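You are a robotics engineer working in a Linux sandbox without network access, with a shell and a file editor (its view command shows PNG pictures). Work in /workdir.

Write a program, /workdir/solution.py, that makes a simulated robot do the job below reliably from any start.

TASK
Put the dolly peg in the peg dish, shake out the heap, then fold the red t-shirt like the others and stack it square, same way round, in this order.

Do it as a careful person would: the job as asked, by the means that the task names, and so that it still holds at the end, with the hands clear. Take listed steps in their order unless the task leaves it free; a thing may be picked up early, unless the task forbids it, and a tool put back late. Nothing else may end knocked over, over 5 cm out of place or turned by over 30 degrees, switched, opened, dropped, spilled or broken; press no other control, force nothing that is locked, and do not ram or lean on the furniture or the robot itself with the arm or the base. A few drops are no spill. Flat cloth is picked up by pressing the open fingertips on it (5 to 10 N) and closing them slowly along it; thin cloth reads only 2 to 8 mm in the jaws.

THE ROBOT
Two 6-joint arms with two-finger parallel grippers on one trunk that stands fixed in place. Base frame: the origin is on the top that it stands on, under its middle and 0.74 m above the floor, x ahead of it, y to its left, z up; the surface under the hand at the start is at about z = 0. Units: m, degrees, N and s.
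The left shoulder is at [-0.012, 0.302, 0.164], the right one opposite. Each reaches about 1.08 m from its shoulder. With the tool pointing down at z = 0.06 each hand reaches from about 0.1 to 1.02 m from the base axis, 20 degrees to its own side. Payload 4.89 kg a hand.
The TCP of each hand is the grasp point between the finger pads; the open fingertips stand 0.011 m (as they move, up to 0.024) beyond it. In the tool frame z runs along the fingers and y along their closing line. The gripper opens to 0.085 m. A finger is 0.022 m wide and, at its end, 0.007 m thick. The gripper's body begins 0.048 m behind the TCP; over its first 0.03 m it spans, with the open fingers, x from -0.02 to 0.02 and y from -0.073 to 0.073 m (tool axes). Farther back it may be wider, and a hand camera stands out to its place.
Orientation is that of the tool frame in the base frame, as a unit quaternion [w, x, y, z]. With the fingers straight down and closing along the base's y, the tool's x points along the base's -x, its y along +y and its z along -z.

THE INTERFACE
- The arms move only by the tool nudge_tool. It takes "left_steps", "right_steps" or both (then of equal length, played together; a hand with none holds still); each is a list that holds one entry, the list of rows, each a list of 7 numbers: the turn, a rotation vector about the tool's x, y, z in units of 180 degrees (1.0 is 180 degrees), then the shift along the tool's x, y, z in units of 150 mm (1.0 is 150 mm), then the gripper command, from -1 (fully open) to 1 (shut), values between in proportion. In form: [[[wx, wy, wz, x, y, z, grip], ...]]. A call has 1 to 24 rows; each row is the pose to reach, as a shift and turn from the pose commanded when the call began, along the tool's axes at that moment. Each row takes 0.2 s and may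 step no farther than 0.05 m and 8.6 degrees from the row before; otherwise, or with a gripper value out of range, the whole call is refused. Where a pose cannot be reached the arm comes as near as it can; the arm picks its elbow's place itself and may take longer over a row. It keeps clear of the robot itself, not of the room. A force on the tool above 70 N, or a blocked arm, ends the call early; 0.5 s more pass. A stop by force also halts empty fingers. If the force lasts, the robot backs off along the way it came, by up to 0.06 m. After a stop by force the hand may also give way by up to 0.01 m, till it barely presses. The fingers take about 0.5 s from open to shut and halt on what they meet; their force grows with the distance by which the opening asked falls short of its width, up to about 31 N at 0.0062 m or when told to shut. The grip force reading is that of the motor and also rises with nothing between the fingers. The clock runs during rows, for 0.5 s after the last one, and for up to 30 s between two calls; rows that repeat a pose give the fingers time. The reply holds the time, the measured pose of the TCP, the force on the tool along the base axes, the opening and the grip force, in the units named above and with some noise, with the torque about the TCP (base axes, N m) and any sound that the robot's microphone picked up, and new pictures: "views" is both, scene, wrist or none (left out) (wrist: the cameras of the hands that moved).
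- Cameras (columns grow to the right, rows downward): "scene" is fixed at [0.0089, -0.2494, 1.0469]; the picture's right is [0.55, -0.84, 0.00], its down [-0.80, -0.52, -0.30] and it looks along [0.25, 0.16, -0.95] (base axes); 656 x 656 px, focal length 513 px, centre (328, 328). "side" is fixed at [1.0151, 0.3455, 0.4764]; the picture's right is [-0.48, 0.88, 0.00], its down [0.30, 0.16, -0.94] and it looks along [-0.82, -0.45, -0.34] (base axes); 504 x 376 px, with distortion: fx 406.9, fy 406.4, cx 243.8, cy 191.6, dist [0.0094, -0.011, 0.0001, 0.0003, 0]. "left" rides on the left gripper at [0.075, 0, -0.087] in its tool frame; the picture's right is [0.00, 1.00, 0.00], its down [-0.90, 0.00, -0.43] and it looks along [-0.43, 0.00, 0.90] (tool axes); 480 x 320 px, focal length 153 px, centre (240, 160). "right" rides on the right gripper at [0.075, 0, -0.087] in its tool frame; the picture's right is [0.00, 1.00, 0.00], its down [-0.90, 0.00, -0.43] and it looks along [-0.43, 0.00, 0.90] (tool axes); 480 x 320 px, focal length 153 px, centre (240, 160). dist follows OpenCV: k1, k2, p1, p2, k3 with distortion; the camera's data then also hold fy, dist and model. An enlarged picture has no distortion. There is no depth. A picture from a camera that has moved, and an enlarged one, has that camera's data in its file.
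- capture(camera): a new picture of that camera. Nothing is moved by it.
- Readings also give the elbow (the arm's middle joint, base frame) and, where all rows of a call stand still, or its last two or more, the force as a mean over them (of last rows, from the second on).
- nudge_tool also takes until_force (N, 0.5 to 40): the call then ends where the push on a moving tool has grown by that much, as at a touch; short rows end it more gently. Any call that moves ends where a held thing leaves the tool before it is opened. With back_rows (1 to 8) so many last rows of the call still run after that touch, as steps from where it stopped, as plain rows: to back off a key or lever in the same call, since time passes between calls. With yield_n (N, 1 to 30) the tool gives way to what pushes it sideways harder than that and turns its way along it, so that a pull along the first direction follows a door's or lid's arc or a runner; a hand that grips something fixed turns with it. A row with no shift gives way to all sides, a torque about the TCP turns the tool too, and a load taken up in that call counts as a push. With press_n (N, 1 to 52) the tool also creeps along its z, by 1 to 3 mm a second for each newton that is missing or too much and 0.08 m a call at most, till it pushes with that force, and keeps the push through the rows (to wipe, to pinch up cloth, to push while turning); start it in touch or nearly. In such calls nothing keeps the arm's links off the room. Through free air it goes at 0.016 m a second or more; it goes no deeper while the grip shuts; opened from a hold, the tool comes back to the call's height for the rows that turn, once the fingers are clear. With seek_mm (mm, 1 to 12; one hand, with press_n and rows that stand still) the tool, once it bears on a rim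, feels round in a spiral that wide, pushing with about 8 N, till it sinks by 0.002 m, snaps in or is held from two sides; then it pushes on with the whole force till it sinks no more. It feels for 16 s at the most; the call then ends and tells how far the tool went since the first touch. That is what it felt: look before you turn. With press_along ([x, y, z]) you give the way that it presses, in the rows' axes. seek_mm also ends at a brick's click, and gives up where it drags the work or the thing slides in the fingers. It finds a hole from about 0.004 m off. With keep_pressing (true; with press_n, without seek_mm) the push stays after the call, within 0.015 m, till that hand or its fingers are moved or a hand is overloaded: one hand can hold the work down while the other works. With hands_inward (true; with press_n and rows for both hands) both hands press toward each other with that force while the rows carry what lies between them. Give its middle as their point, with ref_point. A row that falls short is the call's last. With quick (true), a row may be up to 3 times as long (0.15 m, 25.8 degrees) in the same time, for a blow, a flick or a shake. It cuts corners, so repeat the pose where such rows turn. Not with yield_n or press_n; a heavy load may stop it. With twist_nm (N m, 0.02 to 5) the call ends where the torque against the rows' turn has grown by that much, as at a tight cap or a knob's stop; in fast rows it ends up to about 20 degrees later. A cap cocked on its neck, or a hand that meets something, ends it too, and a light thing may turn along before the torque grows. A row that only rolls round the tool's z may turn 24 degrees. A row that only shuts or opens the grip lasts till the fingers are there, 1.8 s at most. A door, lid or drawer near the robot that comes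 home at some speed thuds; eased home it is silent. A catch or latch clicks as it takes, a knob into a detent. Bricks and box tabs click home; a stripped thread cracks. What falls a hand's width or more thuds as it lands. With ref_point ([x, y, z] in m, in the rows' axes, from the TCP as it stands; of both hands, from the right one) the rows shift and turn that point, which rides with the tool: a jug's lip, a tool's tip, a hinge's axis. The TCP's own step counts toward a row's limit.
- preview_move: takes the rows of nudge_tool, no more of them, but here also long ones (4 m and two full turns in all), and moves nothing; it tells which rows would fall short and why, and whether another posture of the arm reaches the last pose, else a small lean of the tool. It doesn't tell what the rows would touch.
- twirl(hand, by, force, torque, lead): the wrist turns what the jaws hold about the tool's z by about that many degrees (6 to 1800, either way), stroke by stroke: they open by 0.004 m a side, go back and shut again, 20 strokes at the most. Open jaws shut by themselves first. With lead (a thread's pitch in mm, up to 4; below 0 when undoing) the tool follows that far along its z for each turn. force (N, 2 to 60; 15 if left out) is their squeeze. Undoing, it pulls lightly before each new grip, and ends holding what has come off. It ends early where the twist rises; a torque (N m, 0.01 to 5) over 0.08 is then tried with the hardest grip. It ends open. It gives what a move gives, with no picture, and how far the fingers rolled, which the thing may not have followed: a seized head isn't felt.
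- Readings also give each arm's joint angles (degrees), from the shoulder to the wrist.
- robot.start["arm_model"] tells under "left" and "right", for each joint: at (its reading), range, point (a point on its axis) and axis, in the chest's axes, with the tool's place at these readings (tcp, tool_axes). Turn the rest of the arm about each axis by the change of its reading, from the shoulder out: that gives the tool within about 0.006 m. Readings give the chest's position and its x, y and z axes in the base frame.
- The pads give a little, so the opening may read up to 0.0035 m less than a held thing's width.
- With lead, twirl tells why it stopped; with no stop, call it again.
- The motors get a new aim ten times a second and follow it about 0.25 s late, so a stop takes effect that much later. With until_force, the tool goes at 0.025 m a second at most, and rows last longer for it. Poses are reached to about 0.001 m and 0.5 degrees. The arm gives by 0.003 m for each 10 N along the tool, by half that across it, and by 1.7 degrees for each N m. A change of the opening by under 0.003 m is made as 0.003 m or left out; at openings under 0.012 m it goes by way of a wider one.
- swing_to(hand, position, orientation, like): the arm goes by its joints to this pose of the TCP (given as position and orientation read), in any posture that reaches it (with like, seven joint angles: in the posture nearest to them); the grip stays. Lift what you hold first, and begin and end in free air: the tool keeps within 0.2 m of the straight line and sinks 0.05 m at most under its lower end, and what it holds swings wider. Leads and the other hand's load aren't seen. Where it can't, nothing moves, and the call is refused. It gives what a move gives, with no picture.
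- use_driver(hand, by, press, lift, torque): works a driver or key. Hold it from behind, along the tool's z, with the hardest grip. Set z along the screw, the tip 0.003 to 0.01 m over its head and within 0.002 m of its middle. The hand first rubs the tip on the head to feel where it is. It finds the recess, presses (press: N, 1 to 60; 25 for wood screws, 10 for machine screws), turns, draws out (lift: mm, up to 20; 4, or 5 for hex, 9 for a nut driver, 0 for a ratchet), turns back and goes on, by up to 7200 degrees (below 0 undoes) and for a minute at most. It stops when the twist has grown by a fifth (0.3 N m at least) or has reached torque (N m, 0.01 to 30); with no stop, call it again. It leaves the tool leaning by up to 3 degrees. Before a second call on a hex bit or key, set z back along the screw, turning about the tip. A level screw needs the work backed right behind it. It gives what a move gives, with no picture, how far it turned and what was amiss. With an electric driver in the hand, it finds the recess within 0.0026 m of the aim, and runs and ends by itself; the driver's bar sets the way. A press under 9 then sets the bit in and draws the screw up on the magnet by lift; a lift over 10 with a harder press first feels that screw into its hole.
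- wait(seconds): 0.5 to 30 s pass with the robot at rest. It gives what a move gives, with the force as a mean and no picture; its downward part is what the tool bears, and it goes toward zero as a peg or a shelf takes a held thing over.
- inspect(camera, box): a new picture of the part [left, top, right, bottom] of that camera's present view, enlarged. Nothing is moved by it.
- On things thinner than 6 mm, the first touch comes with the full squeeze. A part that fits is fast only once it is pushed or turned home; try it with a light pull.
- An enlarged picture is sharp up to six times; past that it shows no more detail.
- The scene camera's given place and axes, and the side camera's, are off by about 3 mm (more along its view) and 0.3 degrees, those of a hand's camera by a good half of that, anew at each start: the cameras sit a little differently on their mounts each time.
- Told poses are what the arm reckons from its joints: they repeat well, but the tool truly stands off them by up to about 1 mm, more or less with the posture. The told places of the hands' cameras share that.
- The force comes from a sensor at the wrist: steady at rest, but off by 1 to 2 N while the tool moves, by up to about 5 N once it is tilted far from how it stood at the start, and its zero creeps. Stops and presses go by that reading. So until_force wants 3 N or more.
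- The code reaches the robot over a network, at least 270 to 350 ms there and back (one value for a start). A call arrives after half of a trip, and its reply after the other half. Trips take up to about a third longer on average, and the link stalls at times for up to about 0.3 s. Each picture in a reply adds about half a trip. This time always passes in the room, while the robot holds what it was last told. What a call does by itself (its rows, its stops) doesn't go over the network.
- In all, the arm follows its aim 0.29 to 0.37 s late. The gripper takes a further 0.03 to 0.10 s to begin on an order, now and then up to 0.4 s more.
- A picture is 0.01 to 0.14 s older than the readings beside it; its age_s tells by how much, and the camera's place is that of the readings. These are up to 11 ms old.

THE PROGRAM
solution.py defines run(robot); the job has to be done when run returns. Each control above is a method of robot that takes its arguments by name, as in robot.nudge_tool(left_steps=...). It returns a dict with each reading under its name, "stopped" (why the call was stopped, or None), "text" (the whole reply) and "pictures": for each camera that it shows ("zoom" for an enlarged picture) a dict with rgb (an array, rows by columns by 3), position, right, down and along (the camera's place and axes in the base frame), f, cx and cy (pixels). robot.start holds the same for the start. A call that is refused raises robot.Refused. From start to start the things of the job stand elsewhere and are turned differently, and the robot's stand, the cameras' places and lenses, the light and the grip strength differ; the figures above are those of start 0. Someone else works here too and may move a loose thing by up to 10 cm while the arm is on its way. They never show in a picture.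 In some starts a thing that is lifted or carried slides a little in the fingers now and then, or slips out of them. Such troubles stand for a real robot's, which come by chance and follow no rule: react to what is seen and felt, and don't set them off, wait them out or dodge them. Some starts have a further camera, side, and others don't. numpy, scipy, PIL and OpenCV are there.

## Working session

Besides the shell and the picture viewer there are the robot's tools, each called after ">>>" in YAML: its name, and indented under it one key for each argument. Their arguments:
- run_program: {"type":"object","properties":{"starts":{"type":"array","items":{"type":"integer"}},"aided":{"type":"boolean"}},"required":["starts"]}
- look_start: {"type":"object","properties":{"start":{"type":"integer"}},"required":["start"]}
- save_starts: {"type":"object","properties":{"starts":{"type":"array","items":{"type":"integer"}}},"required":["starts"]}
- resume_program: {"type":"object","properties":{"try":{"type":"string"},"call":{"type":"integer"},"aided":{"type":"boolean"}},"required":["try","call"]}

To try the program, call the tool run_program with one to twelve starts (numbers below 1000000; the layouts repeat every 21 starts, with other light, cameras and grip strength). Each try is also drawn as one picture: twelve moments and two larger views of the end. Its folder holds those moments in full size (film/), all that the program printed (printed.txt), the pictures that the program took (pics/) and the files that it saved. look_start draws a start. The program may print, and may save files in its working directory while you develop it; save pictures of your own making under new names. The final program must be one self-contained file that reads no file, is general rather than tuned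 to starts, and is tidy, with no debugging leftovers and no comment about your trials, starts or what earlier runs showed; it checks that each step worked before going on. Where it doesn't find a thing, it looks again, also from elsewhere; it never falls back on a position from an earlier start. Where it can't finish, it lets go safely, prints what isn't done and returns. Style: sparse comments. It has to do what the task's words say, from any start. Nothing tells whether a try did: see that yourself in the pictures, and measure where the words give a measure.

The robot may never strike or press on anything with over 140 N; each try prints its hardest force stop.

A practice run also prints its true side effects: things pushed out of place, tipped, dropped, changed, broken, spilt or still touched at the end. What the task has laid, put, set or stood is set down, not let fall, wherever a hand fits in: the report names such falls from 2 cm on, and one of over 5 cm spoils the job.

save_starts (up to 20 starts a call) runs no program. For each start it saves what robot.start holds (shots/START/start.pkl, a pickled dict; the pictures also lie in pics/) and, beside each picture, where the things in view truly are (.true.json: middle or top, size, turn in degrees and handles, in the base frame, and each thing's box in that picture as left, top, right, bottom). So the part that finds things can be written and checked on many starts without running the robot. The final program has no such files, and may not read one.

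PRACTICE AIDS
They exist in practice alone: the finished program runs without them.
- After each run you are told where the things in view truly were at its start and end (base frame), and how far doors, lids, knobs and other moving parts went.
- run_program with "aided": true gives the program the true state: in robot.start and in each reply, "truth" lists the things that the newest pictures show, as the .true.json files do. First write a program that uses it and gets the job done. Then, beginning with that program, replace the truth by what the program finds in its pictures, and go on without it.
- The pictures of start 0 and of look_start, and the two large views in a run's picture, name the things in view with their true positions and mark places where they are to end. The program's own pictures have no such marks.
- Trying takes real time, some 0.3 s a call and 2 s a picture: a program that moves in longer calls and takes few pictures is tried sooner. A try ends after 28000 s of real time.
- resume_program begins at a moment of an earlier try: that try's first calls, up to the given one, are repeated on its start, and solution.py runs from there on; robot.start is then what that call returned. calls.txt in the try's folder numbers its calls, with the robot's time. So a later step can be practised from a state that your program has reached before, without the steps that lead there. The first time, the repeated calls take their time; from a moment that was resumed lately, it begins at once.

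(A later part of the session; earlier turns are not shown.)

>>> run_program:
  starts: [1,22,43,64,85,106,127,148,169,190,211,232]
  aided: true

```text
start 1: the program ran to its end; ended at 102 s after 31 calls; force stops 0; side effects: none; picture: runs/008_start1/film.png
truly, at the start (base frame, m): dolly peg middle [0.31, -0.331, 0.016], turned -28.0 degrees; peg dish top [0.308, -0.205, 0.012], turned 62.0 degrees; red t-shirt middle [0.359, 0.355, 0.032], its own corners (two of the hem, then the upper outer ends) [[0.377, 0.361, 0.021], [0.358, 0.369, 0.001], [0.331, 0.298, 0.001], [0.349, 0.462, 0.007]], the middle of its top edge [0.297, 0.367, 0.001], 20% lying open; folded yellow t-shirt middle [0.555, -0.202, 0.039], turned 91.0 degrees; folded blue t-shirt middle [0.556, -0.194, 0.018], turned 89.0 degrees; linen board middle [0.556, -0.197, 0.004], turned 90.0 degrees; peg board middle [0.337, -0.208, 0.004], turned 81.0 degrees; peg dish middle [0.308, -0.205, 0.02], turned 62.0 degrees
truly, at the end (base frame, m): dolly peg middle [0.31, -0.331, 0.016], turned -28.0 degrees; peg dish top [0.308, -0.205, 0.012], turned 62.0 degrees; red t-shirt middle [0.428, 0.26, 0.005], its own corners (two of the hem, then the upper outer ends) [[0.247, 0.09, 0.027], [0.249, 0.39, 0.018], [0.544, 0.419, 0.02], [0.519, 0.087, 0.001]], the middle of its top edge [0.626, 0.282, 0.002], 86% lying open; folded yellow t-shirt middle [0.555, -0.202, 0.039], turned 91.0 degrees; folded blue t-shirt middle [0.556, -0.194, 0.018], turned 89.0 degrees; linen board middle [0.556, -0.197, 0.004], turned 90.0 degrees; peg board middle [0.337, -0.208, 0.004], turned 81.0 degrees; peg dish middle [0.308, -0.205, 0.02], turned 62.0 degrees
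, 0.459, 0.044] 0.27 0.051
pinched real 369 sim 53.0 ([0.517, 0.509, 0.029], [-0.9, -0.5, 7.1], 0.0047) ([0.504, 0.131, 0.029], [-1.9, 0.8, 6.4], 0.0021)
      [[0.553, 0.141, 0.002], [0.401, 0.246, 0.009], [0.505, 0.484, 0.004], [0.518, 0.204, 0.034]] [0.495, 0.464, 0.039] 0.27 0.05
   STOP ["stopped in row 2 (left hand): the force on the tool changed by as much as was asked; the commanded pose now lies on the row's line, as far along as the tool got"]
stretched 0.439 real 419 sim 59.1 ([0.449, 0.449, 0.447], [-0.2, -2.3, 0.0], 0.0044) ([0.449, 0.01, 0.447], [0.1, 1.5, -0.7], 0.0021)
      [[0.473, -0.018, 0.368], [0.451, 0.227, 0.208], [0.44, 0.428, 0.409], [0.427, 0.188, 0.264]] [0.419, 0.397, 0.421] 0.16 0.454
shaken real 441 sim 62.0 ([0.45, 0.442, 0.471], [-0.1, -1.5, -0.3], 0.0044) ([0.451, 0.017, 0.47], [0.0, 1.8, -0.9], 0.0021)
      [[0.479, -0.014, 0.393], [0.455, 0.23, 0.221], [0.44, 0.423, 0.433], [0.429, 0.194, 0.274]] [0.419, 0.395, 0.442] 0.16 0.478
look laid 0 real 498 sim 71.7 ([0.55, 0.62, 0.301], [-1.0, -0.2, 0.3], 0.0403) ([0.501, -0.3, 0.3], [0.1, 0.1, -0.6], 0.04)
      [[0.326, -0.028, 0.007], [0.493, 0.231, 0.013], [0.274, 0.42, 0.014], [0.419, 0.195, 0.001]] [0.253, 0.393, 0.002] 0.49 0.038
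pair 1 [array([0.493, 0.231]), array([ 0.326, -0.028])]
pinched real 545 sim 82.8 ([0.478, 0.229, 0.026], [-0.7, 0.1, 6.2], 0.0021) ([0.326, -0.012, 0.026], [0.9, 0.8, 6.8], 0.0036)
      [[0.329, -0.03, 0.007], [0.493, 0.231, 0.013], [0.274, 0.42, 0.014], [0.419, 0.195, 0.001]] [0.253, 0.393, 0.002] 0.48 0.038
   STOP ["stopped in row 1 (right hand): the force on the tool changed by as much as was asked; the commanded pose now lies on the row's line, as far along as the tool got"]
stretched 0.320 real 575 sim 88.4 ([0.449, 0.389, 0.447], [-0.1, -2.5, -0.4], 0.0021) ([0.448, 0.069, 0.446], [-0.9, 3.3, -0.6], 0.0036)
      [[0.451, 0.051, 0.427], [0.464, 0.391, 0.434], [0.44, 0.397, 0.099], [0.406, 0.09, 0.089]] [0.458, 0.272, 0.029] 0.12 0.434
shaken real 589 sim 91.3 ([0.451, 0.383, 0.47], [0.2, -1.7, 0.1], 0.0021) ([0.45, 0.076, 0.471], [0.7, 2.0, -0.6], 0.0036)
      [[0.453, 0.059, 0.451], [0.466, 0.386, 0.456], [0.446, 0.404, 0.118], [0.391, 0.097, 0.112]] [0.448, 0.258, 0.044] 0.13 0.456
look laid 1 real 639 sim 101.2 ([0.551, 0.621, 0.3], [-0.5, -0.6, 0.3], 0.04) ([0.5, -0.301, 0.3], [-0.6, 0.5, -0.2], 0.0403)
      [[0.247, 0.09, 0.027], [0.249, 0.39, 0.018], [0.544, 0.419, 0.02], [0.519, 0.087, 0.001]] [0.626, 0.282, 0.002] 0.86 0.029

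start 22: the program ran to its end; ended at 109 s after 32 calls; force stops 0; side effects: none; picture: runs/008_start22/film.png
truly, at the start (base frame, m): dolly peg middle [0.31, -0.331, 0.016], turned -28.0 degrees; peg dish top [0.308, -0.205, 0.012], turned 62.0 degrees; red t-shirt middle [0.359, 0.355, 0.032], its own corners (two of the hem, then the upper outer ends) [[0.377, 0.361, 0.021], [0.358, 0.369, 0.001], [0.331, 0.298, 0.001], [0.349, 0.462, 0.007]], the middle of its top edge [0.297, 0.367, 0.001], 20% lying open; folded yellow t-shirt middle [0.555, -0.202, 0.039], turned 91.0 degrees; folded blue t-shirt middle [0.556, -0.194, 0.018], turned 89.0 degrees; linen board middle [0.556, -0.197, 0.004], turned 90.0 degrees; peg board middle [0.337, -0.208, 0.004], turned 81.0 degrees; peg dish middle [0.308, -0.205, 0.02], turned 62.0 degrees
truly, at the end (base frame, m): dolly peg middle [0.31, -0.331, 0.016], turned -28.0 degrees; peg dish top [0.308, -0.205, 0.012], turned 62.0 degrees; red t-shirt middle [0.335, 0.214, 0.008], its own corners (two of the hem, then the upper outer ends) [[0.369, 0.428, 0.002], [0.388, 0.45, 0.011], [0.493, 0.111, 0.005], [0.426, 0.101, 0.001]], the middle of its top edge [0.273, 0.033, 0.019], 52% lying open; folded yellow t-shirt middle [0.555, -0.202, 0.039], turned 91.0 degrees; folded blue t-shirt middle [0.556, -0.194, 0.018], turned 89.0 degrees; linen board middle [0.556, -0.197, 0.004], turned 90.0 degrees; peg board middle [0.337, -0.208, 0.004], turned 81.0 degrees; peg dish middle [0.308, -0.205, 0.02], turned 62.0 degrees
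0.13, 0.01] 0.34 0.048
   STOP ["stopped in row 2 (left hand): the force on the tool changed by as much as was asked; the commanded pose now lies on the row's line, as far along as the tool got"]
stretched 0.440 real 450 sim 58.7 ([0.449, 0.45, 0.447], [0.1, -3.0, -0.4], 0.0032) ([0.449, 0.009, 0.447], [-0.3, 3.0, -1.8], 0.0029)
      [[0.423, 0.428, 0.336], [0.458, 0.449, 0.31], [0.46, 0.12, 0.218], [0.408, 0.118, 0.268]] [0.451, 0.024, 0.429] 0.18 0.446
shaken real 483 sim 61.7 ([0.45, 0.442, 0.45], [-0.6, -1.2, -0.5], 0.0029) ([0.45, 0.018, 0.45], [0.1, 1.0, -1.3], 0.0029)
      [[0.436, 0.426, 0.298], [0.461, 0.451, 0.308], [0.611, 0.139, 0.306], [0.539, 0.094, 0.284]] [0.452, 0.032, 0.432] 0.27 0.449
look laid 0 real 532 sim 71.2 ([0.55, 0.62, 0.301], [-0.3, 0.2, 0.1], 0.04) ([0.501, -0.3, 0.301], [0.0, 0.0, -0.3], 0.0396)
      [[0.369, 0.428, 0.002], [0.388, 0.45, 0.011], [0.493, 0.111, 0.005], [0.426, 0.101, 0.001]] [0.273, 0.033, 0.019] 0.52 0.032
pair 2 [array([0.493, 0.111]), array([0.426, 0.101])]
   STOP ['left hand out of reach, approached as far as the arm can: row 13 (row 13: the arm would meet the other arm; short by 0.032 m and 3.0 degrees)', 'right hand out of reach, approached as far as the arm can: row 13 (row 13: the arm would meet the other arm; short by 0.034 m and 7.0 degrees)']
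pinched real 537 sim 77.9 ([0.481, 0.153, 0.107], [-13.0, 17.8, 4.0], 0.0) ([0.428, 0.08, 0.105], [13.5, -17.5, -3.6], 0.0)
      [[0.369, 0.428, 0.002], [0.388, 0.45, 0.011], [0.493, 0.111, 0.005], [0.426, 0.101, 0.001]] [0.273, 0.033, 0.019] 0.52 0.032
   STOP ['right hand out of reach, approached as far as the arm can: row 2 (row 2: the arm would meet the other arm; short by 0.04 m and 0.0 degrees)']
stretched 0.601 real 553 sim 95.0 ([0.45, 0.53, 0.162], [-0.1, -0.2, 0.0], 0.0) ([0.451, -0.07, 0.127], [0.9, 0.8, -0.6], 0.0)
      [[0.369, 0.428, 0.002], [0.388, 0.45, 0.011], [0.493, 0.111, 0.005], [0.426, 0.101, 0.001]] [0.273, 0.033, 0.019] 0.52 0.032
shaken real 557 sim 98.6 ([0.451, 0.522, 0.45], [-0.6, -0.7, 0.4], 0.0) ([0.453, -0.059, 0.452], [-0.1, -0.7, -0.8], 0.0)
      [[0.369, 0.428, 0.002], [0.388, 0.45, 0.011], [0.493, 0.111, 0.005], [0.426, 0.101, 0.001]] [0.273, 0.033, 0.019] 0.52 0.032
look laid 1 real 567 sim 108.5 ([0.55, 0.62, 0.3], [-0.2, -0.2, 0.1], 0.04) ([0.503, -0.298, 0.306], [-0.1, 0.3, -0.9], 0.04)
      [[0.369, 0.428, 0.002], [0.388, 0.45, 0.011], [0.493, 0.111, 0.005], [0.426, 0.101, 0.001]] [0.273, 0.033, 0.019] 0.52 0.032

start 43: the program ran to its end; ended at 100 s after 32 calls; force stops 1, the hardest at 77 N; side effects: child tee on the floor; picture: runs/008_start43/film.png
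truly, at the start (base frame, m): dolly peg middle [0.31, -0.331, 0.016], turned -28.0 degrees; peg dish top [0.308, -0.205, 0.012], turned 62.0 degrees; red t-shirt middle [0.359, 0.355, 0.032], its own corners (two of the hem, then the upper outer ends) [[0.377, 0.361, 0.021], [0.358, 0.369, 0.001], [0.331, 0.298, 0.001], [0.349, 0.462, 0.007]], the middle of its top edge [0.297, 0.367, 0.001], 20% lying open; folded yellow t-shirt middle [0.555, -0.202, 0.039], turned 91.0 degrees; folded blue t-shirt middle [0.556, -0.194, 0.018], turned 89.0 degrees; linen board middle [0.556, -0.197, 0.004], turned 90.0 degrees; peg board middle [0.337, -0.208, 0.004], turned 81.0 degrees; peg dish middle [0.308, -0.205, 0.02], turned 62.0 degrees
truly, at the end (base frame, m): dolly peg middle [0.31, -0.331, 0.016], turned -28.0 degrees; peg dish top [0.308, -0.205, 0.012], turned 62.0 degrees; red t-shirt middle [0.729, 0.204, -0.719], its own corners (two of the hem, then the upper outer ends) [[0.686, 0.321, -0.739], [0.713, 0.328, -0.739], [0.729, 0.078, -0.733], [0.734, 0.076, -0.721]], the middle of its top edge [0.795, 0.062, -0.731], 29% lying open; folded yellow t-shirt middle [0.555, -0.202, 0.039], turned 91.0 degrees; folded blue t-shirt middle [0.556, -0.194, 0.018], turned 89.0 degrees; linen board middle [0.556, -0.197, 0.004], turned 90.0 degrees; peg board middle [0.337, -0.208, 0.004], turned 81.0 degrees; peg dish middle [0.308, -0.205, 0.02], turned 62.0 degrees
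ow's line, as far along as the tool got"]
stretched 0.434 real 473 sim 62.8 ([0.45, 0.447, 0.447], [-0.3, -2.9, -0.1], 0.0021) ([0.449, 0.013, 0.446], [0.5, 2.8, -0.3], 0.0048)
      [[0.459, 0.375, 0.445], [0.48, 0.276, 0.355], [0.449, 0.002, 0.421], [0.472, 0.054, 0.351]] [0.478, 0.041, 0.3] 0.19 0.457
shaken real 501 sim 65.6 ([0.45, 0.44, 0.451], [0.1, -1.3, 0.2], 0.0021) ([0.45, 0.02, 0.451], [0.7, 1.2, -0.5], 0.0048)
      [[0.464, 0.373, 0.441], [0.506, 0.277, 0.349], [0.45, 0.009, 0.426], [0.476, 0.055, 0.353]] [0.463, 0.035, 0.297] 0.2 0.458
look laid 0 real 548 sim 75.1 ([0.55, 0.621, 0.301], [0.1, -0.1, -0.2], 0.0399) ([0.5, -0.301, 0.3], [0.1, -0.5, 0.0], 0.0399)
      [[0.274, 0.364, 0.028], [0.368, 0.268, 0.006], [0.27, 0.0, 0.007], [0.355, 0.059, 0.028]] [0.404, 0.038, 0.015] 0.33 0.038
pair 1 [array([0.274, 0.364]), array([0.368, 0.268])]
pinched real 615 sim 87.4 ([0.288, 0.364, 0.031], [2.3, -3.5, 6.8], 0.0061) ([0.351, 0.268, 0.026], [-0.8, 2.0, 7.5], 0.0021)
      [[0.275, 0.366, 0.006], [0.372, 0.27, 0.008], [0.268, 0.001, 0.007], [0.355, 0.061, 0.028]] [0.403, 0.039, 0.015] 0.33 0.041
   STOP ["stopped in row 1 (left hand): the force on the tool changed by as much as was asked (hand on the other arm); the commanded pose now lies on the row's line, as far along as the tool got"]
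stretched 0.111 real 655 sim 92.0 ([0.44, 0.282, 0.449], [-0.4, -0.3, -0.2], 0.0032) ([0.456, 0.172, 0.445], [0.7, -0.4, -0.2], 0.0021)
      [[0.434, 0.283, 0.421], [0.476, 0.17, 0.428], [0.446, 0.11, 0.079], [0.51, 0.237, 0.077]] [0.399, 0.295, 0.011] 0.12 0.437
   STOP ['left hand out of reach, approached as far as the arm can: row 2 (row 2: the arm would meet the other arm; short by 0.005 m and 0.0 degrees)']
shaken real 665 sim 93.4 ([0.444, 0.268, 0.451], [-23.0, 23.6, 1.7], 0.0032) ([0.46, 0.195, 0.448], [22.6, -23.6, -2.7], 0.0021)
      [[0.439, 0.269, 0.424], [0.481, 0.197, 0.432], [0.454, 0.117, 0.087], [0.5, 0.206, 0.081]] [0.405, 0.288, 0.014] 0.1 0.44
   STOP ['stops so far: 1, the hardest at 77 N', 'stopped in row 6 (right hand): the force on the tool passed its limit at 77 N (the readings are from after the stop) (hand on the other arm); the commanded pose is now the measured one']
look laid 1 real 710 sim 99.4 ([0.548, 0.621, 0.3], [-0.5, -0.5, 0.0], 0.0403) ([0.498, -0.299, 0.297], [0.6, 0.0, -0.3], 0.0399)
      [[0.686, 0.321, -0.739], [0.713, 0.328, -0.739], [0.729, 0.078, -0.733], [0.734, 0.076, -0.721]] [0.795, 0.061, -0.731] 0.29 -0.681

start 64: the program ran to its end; ended at 104 s after 32 calls; force stops 0; side effects: none; picture: runs/008_start64/film.png
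truly, at the start (base frame, m): dolly peg middle [0.31, -0.331, 0.016], turned -28.0 degrees; peg dish top [0.308, -0.205, 0.012], turned 62.0 degrees; red t-shirt middle [0.359, 0.355, 0.032], its own corners (two of the hem, then the upper outer ends) [[0.377, 0.361, 0.021], [0.358, 0.369, 0.001], [0.331, 0.298, 0.001], [0.349, 0.462, 0.007]], the middle of its top edge [0.297, 0.367, 0.001], 20% lying open; folded yellow t-shirt middle [0.555, -0.202, 0.039], turned 91.0 degrees; folded blue t-shirt middle [0.556, -0.194, 0.018], turned 89.0 degrees; linen board middle [0.556, -0.197, 0.004], turned 90.0 degrees; peg board middle [0.337, -0.208, 0.004], turned 81.0 degrees; peg dish middle [0.308, -0.205, 0.02], turned 62.0 degrees
truly, at the end (base frame, m): dolly peg middle [0.31, -0.331, 0.016], turned -28.0 degrees; peg dish top [0.308, -0.205, 0.012], turned 62.0 degrees; red t-shirt middle [0.465, 0.018, 0.02], its own corners (two of the hem, then the upper outer ends) [[0.484, 0.017, 0.003], [0.505, 0.077, 0.016], [0.238, 0.009, 0.024], [0.475, 0.079, 0.008]], the middle of its top edge [0.476, 0.029, 0.042], 27% lying open; folded yellow t-shirt middle [0.555, -0.202, 0.039], turned 91.0 degrees; folded blue t-shirt middle [0.556, -0.194, 0.018], turned 89.0 degrees; linen board middle [0.556, -0.197, 0.004], turned 90.0 degrees; peg board middle [0.337, -0.208, 0.004], turned 81.0 degrees; peg dish middle [0.308, -0.205, 0.02], turned 62.0 degrees
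, [0.378, 0.155, 0.002], [0.402, 0.155, 0.004], [0.515, 0.512, 0.017]] [0.508, 0.326, 0.027] 0.37 0.053
pinched real 354 sim 54.5 ([0.49, 0.527, 0.026], [0.6, 0.1, 7.0], 0.0063) ([0.37, 0.159, 0.027], [1.9, 0.3, 7.0], 0.0076)
      [[0.494, 0.202, 0.015], [0.374, 0.156, 0.001], [0.389, 0.157, 0.004], [0.506, 0.517, 0.001]] [0.502, 0.326, 0.03] 0.36 0.051
   STOP ["stopped in row 3 (left hand): the force on the tool changed by as much as was asked; the commanded pose now lies on the row's line, as far along as the tool got"]
stretched 0.542 real 414 sim 62.5 ([0.449, 0.501, 0.447], [0.5, -3.5, -0.2], 0.0036) ([0.448, -0.042, 0.447], [0.1, 3.6, -0.6], 0.002)
      [[0.458, 0.19, 0.254], [0.449, -0.042, 0.416], [0.487, 0.152, 0.189], [0.462, 0.493, 0.42]] [0.469, 0.381, 0.295] 0.21 0.448
shaken real 442 sim 65.3 ([0.45, 0.494, 0.47], [0.2, -1.7, -0.3], 0.0036) ([0.45, -0.034, 0.469], [-0.3, 1.7, -0.7], 0.002)
      [[0.46, 0.189, 0.271], [0.45, -0.034, 0.439], [0.488, 0.152, 0.202], [0.463, 0.487, 0.442]] [0.473, 0.384, 0.31] 0.2 0.471
look laid 0 real 512 sim 74.3 ([0.55, 0.621, 0.3], [-0.1, 0.1, 0.0], 0.0409) ([0.5, -0.302, 0.299], [-0.1, 0.6, 0.3], 0.0399)
      [[0.444, 0.202, 0.004], [0.241, 0.011, 0.002], [0.517, 0.152, 0.006], [0.293, 0.493, 0.01]] [0.426, 0.396, 0.002] 0.56 0.03
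pair 2 [array([0.293, 0.493]), array([0.517, 0.152])]
pinched real 588 sim 85.5 ([0.285, 0.479, 0.03], [0.4, -1.7, 7.1], 0.0069) ([0.502, 0.158, 0.027], [0.0, -0.5, 7.7], 0.0053)
      [[0.443, 0.202, 0.005], [0.241, 0.011, 0.002], [0.516, 0.155, 0.013], [0.285, 0.491, 0.012]] [0.417, 0.394, 0.002] 0.54 0.025
   STOP ['stopped in row 2 (left hand): the held thing left the tool; the commanded pose is now the measured one']
stretched 0.451 real 627 sim 91.2 ([0.449, 0.455, 0.448], [0.5, 0.1, 0.6], 0.0) ([0.45, 0.004, 0.446], [0.0, 0.5, -0.6], 0.0033)
      [[0.463, -0.016, 0.006], [0.442, -0.144, 0.121], [0.463, -0.001, 0.432], [0.438, 0.044, 0.004]] [0.482, -0.056, 0.199] 0.1 0.432
shaken real 645 sim 93.9 ([0.45, 0.448, 0.47], [-0.5, -0.3, -0.3], 0.0) ([0.45, 0.012, 0.47], [-0.6, 0.3, -0.5], 0.0033)
      [[0.462, -0.01, 0.002], [0.399, 0.094, 0.12], [0.463, 0.007, 0.456], [0.409, 0.061, 0.001]] [0.491, 0.027, 0.214] 0.1 0.457
look laid 1 real 685 sim 103.2 ([0.55, 0.62, 0.3], [0.3, 0.3, 0.0], 0.0399) ([0.5, -0.301, 0.3], [0.2, 0.2, 0.0], 0.0399)
      [[0.484, 0.017, 0.003], [0.505, 0.077, 0.016], [0.238, 0.009, 0.024], [0.475, 0.079, 0.008]] [0.476, 0.029, 0.042] 0.27 0.074

start 85: the program ran to its end; ended at 96 s after 31 calls; force stops 0; side effects: none; picture: runs/008_start85/film.png
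truly, at the start (base frame, m): dolly peg middle [0.31, -0.331, 0.016], turned -28.0 degrees; peg dish top [0.308, -0.205, 0.012], turned 62.0 degrees; red t-shirt middle [0.359, 0.355, 0.032], its own corners (two of the hem, then the upper outer ends) [[0.377, 0.361, 0.021], [0.358, 0.369, 0.001], [0.331, 0.298, 0.001], [0.349, 0.462, 0.007]], the middle of its top edge [0.297, 0.367, 0.001], 20% lying open; folded yellow t-shirt middle [0.555, -0.202, 0.039], turned 92.0 degrees; folded blue t-shirt middle [0.556, -0.194, 0.018], turned 89.0 degrees; linen board middle [0.556, -0.197, 0.004], turned 90.0 degrees; peg board middle [0.337, -0.208, 0.004], turned 81.0 degrees; peg dish middle [0.308, -0.205, 0.02], turned 62.0 degrees
truly, at the end (base frame, m): dolly peg middle [0.31, -0.331, 0.016], turned -28.0 degrees; peg dish top [0.308, -0.205, 0.012], turned 62.0 degrees; red t-shirt middle [0.325, 0.232, 0.006], its own corners (two of the hem, then the upper outer ends) [[0.541, 0.086, 0.002], [0.507, 0.407, 0.004], [0.237, 0.459, 0.003], [0.238, -0.02, 0.017]], the middle of its top edge [0.321, 0.224, 0.006], 73% lying open; folded yellow t-shirt middle [0.555, -0.202, 0.039], turned 92.0 degrees; folded blue t-shirt middle [0.556, -0.194, 0.018], turned 89.0 degrees; linen board middle [0.556, -0.197, 0.004], turned 90.0 degrees; peg board middle [0.337, -0.208, 0.004], turned 81.0 degrees; peg dish middle [0.308, -0.205, 0.02], turned 62.0 degrees
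0.477, 0.278, 0.015] 0.39 0.041
pinched real 247 sim 44.1 ([0.505, 0.514, 0.026], [-1.1, 1.2, 7.6], 0.0036) ([0.406, 0.1, 0.027], [-1.0, 0.8, 7.0], 0.0027)
      [[0.402, 0.086, 0.012], [0.469, 0.243, 0.002], [0.502, 0.508, 0.003], [0.304, 0.105, 0.014]] [0.477, 0.277, 0.013] 0.38 0.041
   STOP ["stopped in row 3 (right hand): the force on the tool changed by as much as was asked; the commanded pose now lies on the row's line, as far along as the tool got"]
stretched 0.541 real 306 sim 51.2 ([0.45, 0.5, 0.447], [0.3, -2.5, -0.4], 0.0036) ([0.45, -0.041, 0.447], [0.1, 2.6, -0.9], 0.0027)
      [[0.447, -0.055, 0.433], [0.459, 0.179, 0.294], [0.447, 0.494, 0.424], [0.465, 0.118, 0.148]] [0.414, 0.359, 0.241] 0.19 0.443
shaken real 338 sim 53.9 ([0.448, 0.493, 0.45], [0.1, -1.5, 0.0], 0.0036) ([0.448, -0.033, 0.45], [0.0, 1.7, -1.1], 0.0027)
      [[0.445, -0.046, 0.435], [0.547, 0.183, 0.336], [0.446, 0.487, 0.428], [0.349, 0.237, 0.305]] [0.404, 0.368, 0.237] 0.33 0.447
look laid 0 real 394 sim 63.0 ([0.55, 0.62, 0.3], [-0.1, 0.1, -0.2], 0.0396) ([0.5, -0.3, 0.3], [-0.2, 0.5, -1.2], 0.0399)
      [[0.277, -0.051, 0.008], [0.421, 0.175, 0.006], [0.243, 0.447, 0.026], [0.556, 0.138, 0.002]] [0.437, 0.374, 0.002] 0.64 0.033
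pair 3 [array([0.243, 0.447]), array([0.556, 0.138])]
pinched real 482 sim 75.5 ([0.248, 0.436, 0.028], [0.2, -0.6, 7.3], 0.0063) ([0.542, 0.145, 0.027], [0.5, -1.2, 7.3], 0.0027)
      [[0.277, -0.05, 0.009], [0.422, 0.173, 0.006], [0.231, 0.45, 0.015], [0.556, 0.138, 0.009]] [0.439, 0.366, 0.003] 0.63 0.028
   STOP ["stopped in row 2 (left hand): the force on the tool changed by as much as was asked; the commanded pose now lies on the row's line, as far along as the tool got"]
stretched 0.472 real 545 sim 82.0 ([0.45, 0.466, 0.448], [-0.1, -2.7, -0.5], 0.0033) ([0.449, -0.007, 0.446], [0.5, 2.8, -0.8], 0.0027)
      [[0.422, 0.095, 0.12], [0.426, 0.383, 0.147], [0.437, 0.481, 0.429], [0.464, -0.013, 0.428]] [0.445, 0.229, 0.35] 0.14 0.449
shaken real 577 sim 84.7 ([0.45, 0.459, 0.449], [-0.1, -1.8, 0.0], 0.0033) ([0.449, 0.0, 0.45], [0.2, 1.6, -1.0], 0.0027)
      [[0.315, 0.234, 0.199], [0.316, 0.363, 0.224], [0.436, 0.476, 0.431], [0.464, -0.005, 0.432]] [0.431, 0.23, 0.346] 0.3 0.452
look laid 1 real 633 sim 95.2 ([0.55, 0.621, 0.3], [-0.2, 0.2, -0.6], 0.0405) ([0.5, -0.301, 0.3], [0.1, 0.1, -0.5], 0.0399)
      [[0.541, 0.086, 0.002], [0.507, 0.407, 0.004], [0.237, 0.459, 0.003], [0.238, -0.02, 0.017]] [0.321, 0.224, 0.006] 0.73 0.03

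start 106: the program crashed; ended at 75 s after 23 calls; force stops 0; side effects: none; picture: runs/008_start106/film.png
truly, at the start (base frame, m): dolly peg middle [0.31, -0.331, 0.016], turned -28.0 degrees; peg dish top [0.308, -0.205, 0.012], turned 62.0 degrees; red t-shirt middle [0.359, 0.355, 0.032], its own corners (two of the hem, then the upper outer ends) [[0.377, 0.361, 0.021], [0.358, 0.369, 0.001], [0.331, 0.298, 0.001], [0.349, 0.462, 0.007]], the middle of its top edge [0.297, 0.367, 0.001], 20% lying open; folded yellow t-shirt middle [0.555, -0.202, 0.039], turned 91.0 degrees; folded blue t-shirt middle [0.556, -0.194, 0.018], turned 89.0 degrees; linen board middle [0.556, -0.197, 0.004], turned 90.0 degrees; peg board middle [0.337, -0.208, 0.004], turned 81.0 degrees; peg dish middle [0.308, -0.205, 0.02], turned 62.0 degrees
truly, at the end (base frame, m): dolly peg middle [0.31, -0.331, 0.016], turned -28.0 degrees; peg dish top [0.308, -0.205, 0.012], turned 62.0 degrees; red t-shirt middle [0.358, 0.181, 0.007], its own corners (two of the hem, then the upper outer ends) [[0.365, 0.108, 0.002], [0.285, -0.041, 0.004], [0.585, 0.112, 0.008], [0.206, 0.363, 0.001]], the middle of its top edge [0.454, 0.338, 0.002], 69% lying open; folded yellow t-shirt middle [0.555, -0.202, 0.039], turned 91.0 degrees; folded blue t-shirt middle [0.556, -0.194, 0.018], turned 89.0 degrees; linen board middle [0.556, -0.197, 0.004], turned 90.0 degrees; peg board middle [0.337, -0.208, 0.004], turned 81.0 degrees; peg dish middle [0.308, -0.205, 0.02], turned 62.0 degrees
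.135, 0.292], [0.45, -0.032, 0.409], [0.45, 0.116, 0.118], [0.439, 0.475, 0.422]] [0.444, 0.346, 0.225] 0.16 0.44
look laid 0 real 548 sim 74.0 ([0.55, 0.62, 0.3], [0.6, -1.4, -0.4], 0.0395) ([0.5, -0.3, 0.3], [-0.4, -0.2, -0.2], 0.0395)
      [[0.365, 0.108, 0.002], [0.285, -0.041, 0.004], [0.585, 0.112, 0.008], [0.206, 0.363, 0.001]] [0.454, 0.338, 0.002] 0.69 0.028
pair 2 [array([0.206, 0.363]), array([0.585, 0.112])]
solution.py:377: RuntimeWarning: Mean of empty slice.
  o = unit(t - P[norm(P - t) < 0.04].mean(0))
  ret = um.true_divide(
Traceback (most recent call last):
  File "solution.py", line 379, in run
    e.pinch({h: (p, e.yaw(h, p, across(o))) for h, (p, o) in spots.items()}, clear=0.015)
    ~~~~~~~^^^^^^^^^^^^^^^^^^^^^^^^^^^^^^^^^^^^^^^^^^^^^^^^^^^^^^^^^^^^^^^^^^^^^^^^^^^^^^
  File "solution.py", line 327, in pinch
    a.go({h: [pose(p, 0.11, y, opening), pose(p, tip_reach(opening) + clear, y, opening)] for h, (p, y) in spec.items()})
    ~~~~^^^^^^^^^^^^^^^^^^^^^^^^^^^^^^^^^^^^^^^^^^^^^^^^^^^^^^^^^^^^^^^^^^^^^^^^^^^^^^^^^^^^^^^^^^^^^^^^^^^^^^^^^^^^^^^^^
  File "solution.py", line 274, in go
    track = self.track(ways, step)
  File "solution.py", line 223, in track
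    line = self.arm[h].leaned(last[h] + share[:, None] * (goal - last[h]))
  File "solution.py", line 126, in leaned
    short = np.nonzero(self.slack(poses) < 0)[0]
                       ~~~~~~~~~~^^^^^^^
  File "solution.py", line 120, in slack
    s = self.solve(poses)
  File "solution.py", line 107, in solve
    axes = tool_turn(poses).as_matrix()
           ~~~~~~~~~^^^^^^^
  File "solution.py", line 72, in tool_turn
    return lean * Rotation.from_rotvec(np.c_[nil, nil, poses[:, 3]], degrees=True) * Rotation.from_quat([0, 1, 0, 0])
           ~~~~~^~~~~~~~~~~~~~~~~~~~~~~~~~~~~~~~~~~~~~~~~~~~~~~~~~~~~~~~~~~~~~~~~~
  File "scipy/spatial/transform/_rotation.pyx", line 2692, in scipy.spatial.transform._rotation.Rotation.__mul__
  File "scipy/spatial/transform/_rotation.pyx", line 870, in scipy.spatial.transform._rotation.Rotation.__init__
ValueError: Found zero norm quaternions in `quat`.

start 127: the program ran to its end; ended at 103 s after 32 calls; force stops 0; side effects: none; picture: runs/008_start127/film.png
truly, at the start (base frame, m): dolly peg middle [0.31, -0.331, 0.016], turned -28.0 degrees; peg dish top [0.308, -0.205, 0.012], turned 62.0 degrees; red t-shirt middle [0.359, 0.355, 0.032], its own corners (two of the hem, then the upper outer ends) [[0.377, 0.361, 0.021], [0.358, 0.369, 0.001], [0.331, 0.298, 0.001], [0.349, 0.462, 0.007]], the middle of its top edge [0.297, 0.367, 0.001], 20% lying open; folded yellow t-shirt middle [0.555, -0.202, 0.039], turned 91.0 degrees; folded blue t-shirt middle [0.556, -0.194, 0.018], turned 89.0 degrees; linen board middle [0.556, -0.197, 0.004], turned 90.0 degrees; peg board middle [0.337, -0.208, 0.004], turned 81.0 degrees; peg dish middle [0.308, -0.205, 0.02], turned 62.0 degrees
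truly, at the end (base frame, m): dolly peg middle [0.31, -0.331, 0.016], turned -28.0 degrees; peg dish top [0.308, -0.205, 0.012], turned 62.0 degrees; red t-shirt middle [0.333, 0.238, 0.005], its own corners (two of the hem, then the upper outer ends) [[0.515, 0.38, 0.002], [0.535, 0.088, 0.006], [0.255, -0.01, 0.021], [0.271, 0.478, 0.001]], the middle of its top edge [0.345, 0.229, 0.006], 67% lying open; folded yellow t-shirt middle [0.555, -0.202, 0.039], turned 91.0 degrees; folded blue t-shirt middle [0.556, -0.194, 0.018], turned 89.0 degrees; linen board middle [0.556, -0.197, 0.004], turned 90.0 degrees; peg board middle [0.337, -0.208, 0.004], turned 81.0 degrees; peg dish middle [0.308, -0.205, 0.02], turned 62.0 degrees
97, 0.005]] [0.428, 0.276, 0.053] 0.32 0.072
pinched real 275 sim 50.3 ([0.491, 0.505, 0.025], [-0.3, -1.8, 6.1], 0.004) ([0.462, 0.096, 0.026], [0.2, -1.3, 9.4], 0.0033)
      [[0.489, 0.196, 0.034], [0.466, 0.087, 0.007], [0.336, 0.163, 0.001], [0.497, 0.507, 0.007]] [0.428, 0.275, 0.053] 0.3 0.072
   STOP ["stopped in row 3 (right hand): the force on the tool changed by as much as was asked; the commanded pose now lies on the row's line, as far along as the tool got"]
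stretched 0.540 real 344 sim 57.8 ([0.449, 0.5, 0.447], [0.4, -3.4, -0.3], 0.0043) ([0.449, -0.04, 0.446], [-0.4, 3.8, -0.3], 0.0026)
      [[0.4, 0.198, 0.284], [0.453, -0.05, 0.427], [0.449, 0.137, 0.15], [0.455, 0.503, 0.43]] [0.404, 0.368, 0.254] 0.16 0.449
shaken real 366 sim 60.6 ([0.45, 0.492, 0.47], [0.5, -2.5, -0.9], 0.0043) ([0.45, -0.032, 0.469], [0.4, 2.5, -0.6], 0.0026)
      [[0.406, 0.2, 0.3], [0.454, -0.041, 0.451], [0.442, 0.138, 0.166], [0.456, 0.495, 0.452]] [0.402, 0.369, 0.272] 0.15 0.471
look laid 0 real 439 sim 70.0 ([0.55, 0.62, 0.3], [0.1, 0.4, -0.2], 0.0403) ([0.5, -0.3, 0.3], [-0.2, -0.3, -0.1], 0.0399)
      [[0.345, 0.215, 0.003], [0.241, 0.017, 0.011], [0.539, 0.164, 0.006], [0.253, 0.498, 0.031]] [0.429, 0.401, 0.002] 0.61 0.033
pair 2 [array([0.253, 0.498]), array([0.539, 0.164])]
pinched real 512 sim 82.0 ([0.258, 0.484, 0.028], [1.1, 0.9, 7.4], 0.004) ([0.524, 0.17, 0.026], [0.9, -0.5, 6.0], 0.0043)
      [[0.345, 0.214, 0.003], [0.241, 0.018, 0.011], [0.54, 0.166, 0.015], [0.23, 0.506, 0.012]] [0.431, 0.394, 0.002] 0.59 0.032
   STOP ["stopped in row 2 (left hand): the force on the tool changed by as much as was asked; the commanded pose now lies on the row's line, as far along as the tool got"]
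stretched 0.483 real 582 sim 88.8 ([0.45, 0.471, 0.448], [0.3, -3.2, -0.1], 0.004) ([0.45, -0.012, 0.447], [0.6, 3.2, -0.6], 0.0036)
      [[0.43, 0.371, 0.163], [0.416, 0.1, 0.133], [0.465, -0.016, 0.435], [0.429, 0.485, 0.401]] [0.451, 0.226, 0.343] 0.13 0.439
shaken real 601 sim 91.6 ([0.45, 0.464, 0.47], [0.0, -1.6, -0.7], 0.004) ([0.45, -0.005, 0.47], [0.0, 1.5, -0.9], 0.0036)
      [[0.429, 0.372, 0.178], [0.414, 0.098, 0.149], [0.466, -0.009, 0.458], [0.432, 0.48, 0.423]] [0.459, 0.226, 0.354] 0.14 0.46
look laid 1 real 643 sim 102.0 ([0.55, 0.62, 0.3], [0.5, 0.0, 0.0], 0.0399) ([0.501, -0.301, 0.3], [-0.5, -0.2, -0.3], 0.0403)
      [[0.515, 0.38, 0.002], [0.535, 0.088, 0.006], [0.255, -0.01, 0.021], [0.271, 0.478, 0.001]] [0.345, 0.229, 0.006] 0.67 0.023

start 148: the program ran to its end; ended at 97 s after 32 calls; force stops 0; side effects: none; picture: runs/008_start148/film.png
truly, at the start (base frame, m): dolly peg middle [0.31, -0.331, 0.016], turned -28.0 degrees; peg dish top [0.308, -0.205, 0.012], turned 62.0 degrees; red t-shirt middle [0.359, 0.355, 0.032], its own corners (two of the hem, then the upper outer ends) [[0.377, 0.361, 0.021], [0.358, 0.369, 0.001], [0.331, 0.298, 0.001], [0.349, 0.462, 0.007]], the middle of its top edge [0.297, 0.367, 0.001], 20% lying open; folded yellow t-shirt middle [0.555, -0.202, 0.039], turned 91.0 degrees; folded blue t-shirt middle [0.556, -0.194, 0.018], turned 89.0 degrees; linen board middle [0.556, -0.197, 0.004], turned 90.0 degrees; peg board middle [0.337, -0.208, 0.004], turned 81.0 degrees; peg dish middle [0.308, -0.205, 0.02], turned 62.0 degrees
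truly, at the end (base frame, m): dolly peg middle [0.31, -0.331, 0.016], turned -28.0 degrees; peg dish top [0.308, -0.205, 0.012], turned 62.0 degrees; red t-shirt middle [0.426, 0.235, 0.006], its own corners (two of the hem, then the upper outer ends) [[0.262, 0.356, 0.018], [0.282, 0.09, 0.004], [0.529, 0.112, 0.001], [0.535, 0.429, 0.027]], the middle of its top edge [0.618, 0.25, 0.002], 77% lying open; folded yellow t-shirt middle [0.555, -0.202, 0.039], turned 91.0 degrees; folded blue t-shirt middle [0.556, -0.194, 0.018], turned 89.0 degrees; linen board middle [0.556, -0.197, 0.004], turned 90.0 degrees; peg board middle [0.337, -0.208, 0.004], turned 81.0 degrees; peg dish middle [0.308, -0.205, 0.02], turned 62.0 degrees
, 0.006]] [0.512, 0.485, 0.019] 0.32 0.054
pinched real 348 sim 49.2 ([0.509, 0.48, 0.031], [0.5, -1.0, 7.8], 0.0032) ([0.459, 0.101, 0.027], [0.7, 0.5, 7.7], 0.0029)
      [[0.444, 0.156, 0.002], [0.44, 0.103, 0.001], [0.432, 0.314, 0.001], [0.455, 0.366, 0.005]] [0.512, 0.489, 0.004] 0.31 0.054
   STOP ["stopped in row 2 (left hand): the force on the tool changed by as much as was asked; the commanded pose now lies on the row's line, as far along as the tool got"]
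stretched 0.465 real 425 sim 55.5 ([0.449, 0.462, 0.447], [0.4, -3.5, -0.5], 0.0032) ([0.448, -0.003, 0.446], [-0.9, 2.8, -0.5], 0.0029)
      [[0.45, 0.132, 0.213], [0.431, 0.0, 0.408], [0.413, 0.25, 0.246], [0.454, 0.44, 0.242]] [0.445, 0.451, 0.4] 0.17 0.437
shaken real 454 sim 58.2 ([0.449, 0.455, 0.45], [1.0, -2.3, -0.6], 0.0035) ([0.449, 0.004, 0.45], [1.2, 1.9, -1.5], 0.0029)
      [[0.538, 0.115, 0.23], [0.434, 0.007, 0.411], [0.51, 0.251, 0.248], [0.513, 0.459, 0.253]] [0.446, 0.447, 0.404] 0.26 0.442
look laid 0 real 510 sim 67.4 ([0.55, 0.621, 0.3], [0.2, -0.4, -0.7], 0.0403) ([0.5, -0.301, 0.3], [-0.3, -0.6, -0.1], 0.0397)
      [[0.495, 0.116, 0.002], [0.242, 0.009, 0.002], [0.441, 0.245, 0.001], [0.444, 0.445, 0.004]] [0.264, 0.43, 0.002] 0.58 0.028
pair 0 [array([0.495, 0.116]), array([0.242, 0.009])]
pinched real 577 sim 79.2 ([0.48, 0.12, 0.026], [0.8, 0.6, 7.2], 0.0029) ([0.256, 0.018, 0.028], [0.7, 0.4, 7.0], 0.0064)
      [[0.496, 0.115, 0.011], [0.24, 0.006, 0.001], [0.441, 0.243, 0.001], [0.444, 0.445, 0.004]] [0.264, 0.43, 0.002] 0.57 0.027
   STOP ["stopped in row 1 (right hand): the force on the tool changed by as much as was asked; the commanded pose now lies on the row's line, as far along as the tool got"]
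stretched 0.256 real 612 sim 84.2 ([0.45, 0.358, 0.447], [1.0, -4.4, -0.4], 0.0029) ([0.449, 0.102, 0.447], [-1.0, 4.6, -0.8], 0.0041)
      [[0.466, 0.353, 0.432], [0.435, 0.099, 0.412], [0.454, 0.078, 0.12], [0.436, 0.381, 0.09]] [0.428, 0.232, 0.048] 0.12 0.439
shaken real 629 sim 86.9 ([0.448, 0.351, 0.45], [1.0, -2.1, -0.4], 0.0029) ([0.448, 0.108, 0.451], [0.0, 1.7, -0.3], 0.0041)
      [[0.464, 0.346, 0.435], [0.435, 0.105, 0.415], [0.395, 0.086, 0.129], [0.382, 0.393, 0.097]] [0.306, 0.184, 0.107] 0.3 0.442
look laid 1 real 675 sim 96.3 ([0.55, 0.621, 0.3], [0.2, -0.7, -0.4], 0.04) ([0.5, -0.302, 0.301], [-0.4, 0.3, -1.0], 0.04)
      [[0.262, 0.356, 0.018], [0.282, 0.09, 0.004], [0.529, 0.112, 0.001], [0.535, 0.429, 0.027]] [0.618, 0.25, 0.002] 0.77 0.036

start 169: the program ran to its end; ended at 97 s after 31 calls; force stops 0; side effects: none; picture: runs/008_start169/film.png
truly, at the start (base frame, m): dolly peg middle [0.31, -0.331, 0.016], turned -28.0 degrees; peg dish top [0.308, -0.205, 0.012], turned 62.0 degrees; red t-shirt middle [0.359, 0.355, 0.032], its own corners (two of the hem, then the upper outer ends) [[0.377, 0.361, 0.021], [0.358, 0.369, 0.001], [0.331, 0.298, 0.001], [0.349, 0.462, 0.007]], the middle of its top edge [0.297, 0.367, 0.001], 20% lying open; folded yellow t-shirt middle [0.555, -0.202, 0.039], turned 91.0 degrees; folded blue t-shirt middle [0.556, -0.194, 0.018], turned 89.0 degrees; linen board middle [0.556, -0.197, 0.004], turned 90.0 degrees; peg board middle [0.337, -0.208, 0.004], turned 81.0 degrees; peg dish middle [0.308, -0.205, 0.02], turned 62.0 degrees
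truly, at the end (base frame, m): dolly peg middle [0.31, -0.331, 0.016], turned -28.0 degrees; peg dish top [0.308, -0.205, 0.012], turned 62.0 degrees; red t-shirt middle [0.445, 0.22, 0.005], its own corners (two of the hem, then the upper outer ends) [[0.268, 0.077, 0.029], [0.263, 0.379, 0.013], [0.557, 0.436, 0.005], [0.564, 0.071, 0.017]], the middle of its top edge [0.644, 0.207, 0.002], 88% lying open; folded yellow t-shirt middle [0.555, -0.202, 0.039], turned 91.0 degrees; folded blue t-shirt middle [0.556, -0.194, 0.018], turned 89.0 degrees; linen board middle [0.556, -0.197, 0.004], turned 90.0 degrees; peg board middle [0.337, -0.208, 0.004], turned 81.0 degrees; peg dish middle [0.308, -0.205, 0.02], turned 62.0 degrees
]] [0.472, 0.281, 0.005] 0.42 0.041
pinched real 263 sim 49.1 ([0.482, 0.504, 0.026], [0.9, 0.4, 7.4], 0.004) ([0.322, 0.088, 0.027], [-1.0, -0.2, 8.4], 0.0032)
      [[0.415, 0.052, 0.007], [0.47, 0.202, 0.012], [0.488, 0.512, 0.003], [0.322, 0.084, 0.006]] [0.472, 0.28, 0.005] 0.4 0.041
   STOP ["stopped in row 2 (left hand): the force on the tool changed by as much as was asked; the commanded pose now lies on the row's line, as far along as the tool got"]
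stretched 0.502 real 314 sim 55.2 ([0.449, 0.481, 0.446], [0.1, -3.1, -0.4], 0.004) ([0.45, -0.022, 0.446], [0.4, 1.9, -0.3], 0.0032)
      [[0.441, 0.084, 0.115], [0.443, 0.382, 0.126], [0.455, 0.488, 0.424], [0.45, -0.026, 0.426]] [0.473, 0.242, 0.377] 0.15 0.443
shaken real 336 sim 57.9 ([0.45, 0.474, 0.451], [-0.1, -1.9, 0.2], 0.004) ([0.45, -0.014, 0.45], [0.9, 1.6, 0.1], 0.0032)
      [[0.422, 0.086, 0.112], [0.441, 0.384, 0.12], [0.456, 0.481, 0.429], [0.45, -0.018, 0.43]] [0.491, 0.242, 0.38] 0.18 0.446
look laid 0 real 391 sim 67.1 ([0.551, 0.621, 0.3], [-0.2, -0.3, -0.8], 0.04) ([0.5, -0.301, 0.3], [-0.1, 0.0, -0.3], 0.0403)
      [[0.591, 0.088, 0.002], [0.56, 0.398, 0.013], [0.263, 0.463, 0.004], [0.283, -0.018, 0.011]] [0.343, 0.234, 0.006] 0.77 0.024
pair 0 [array([0.56 , 0.398]), array([0.591, 0.088])]
pinched real 456 sim 78.2 ([0.55, 0.386, 0.026], [-0.1, 0.1, 7.1], 0.0032) ([0.578, 0.098, 0.027], [1.7, 1.5, 5.8], 0.0035)
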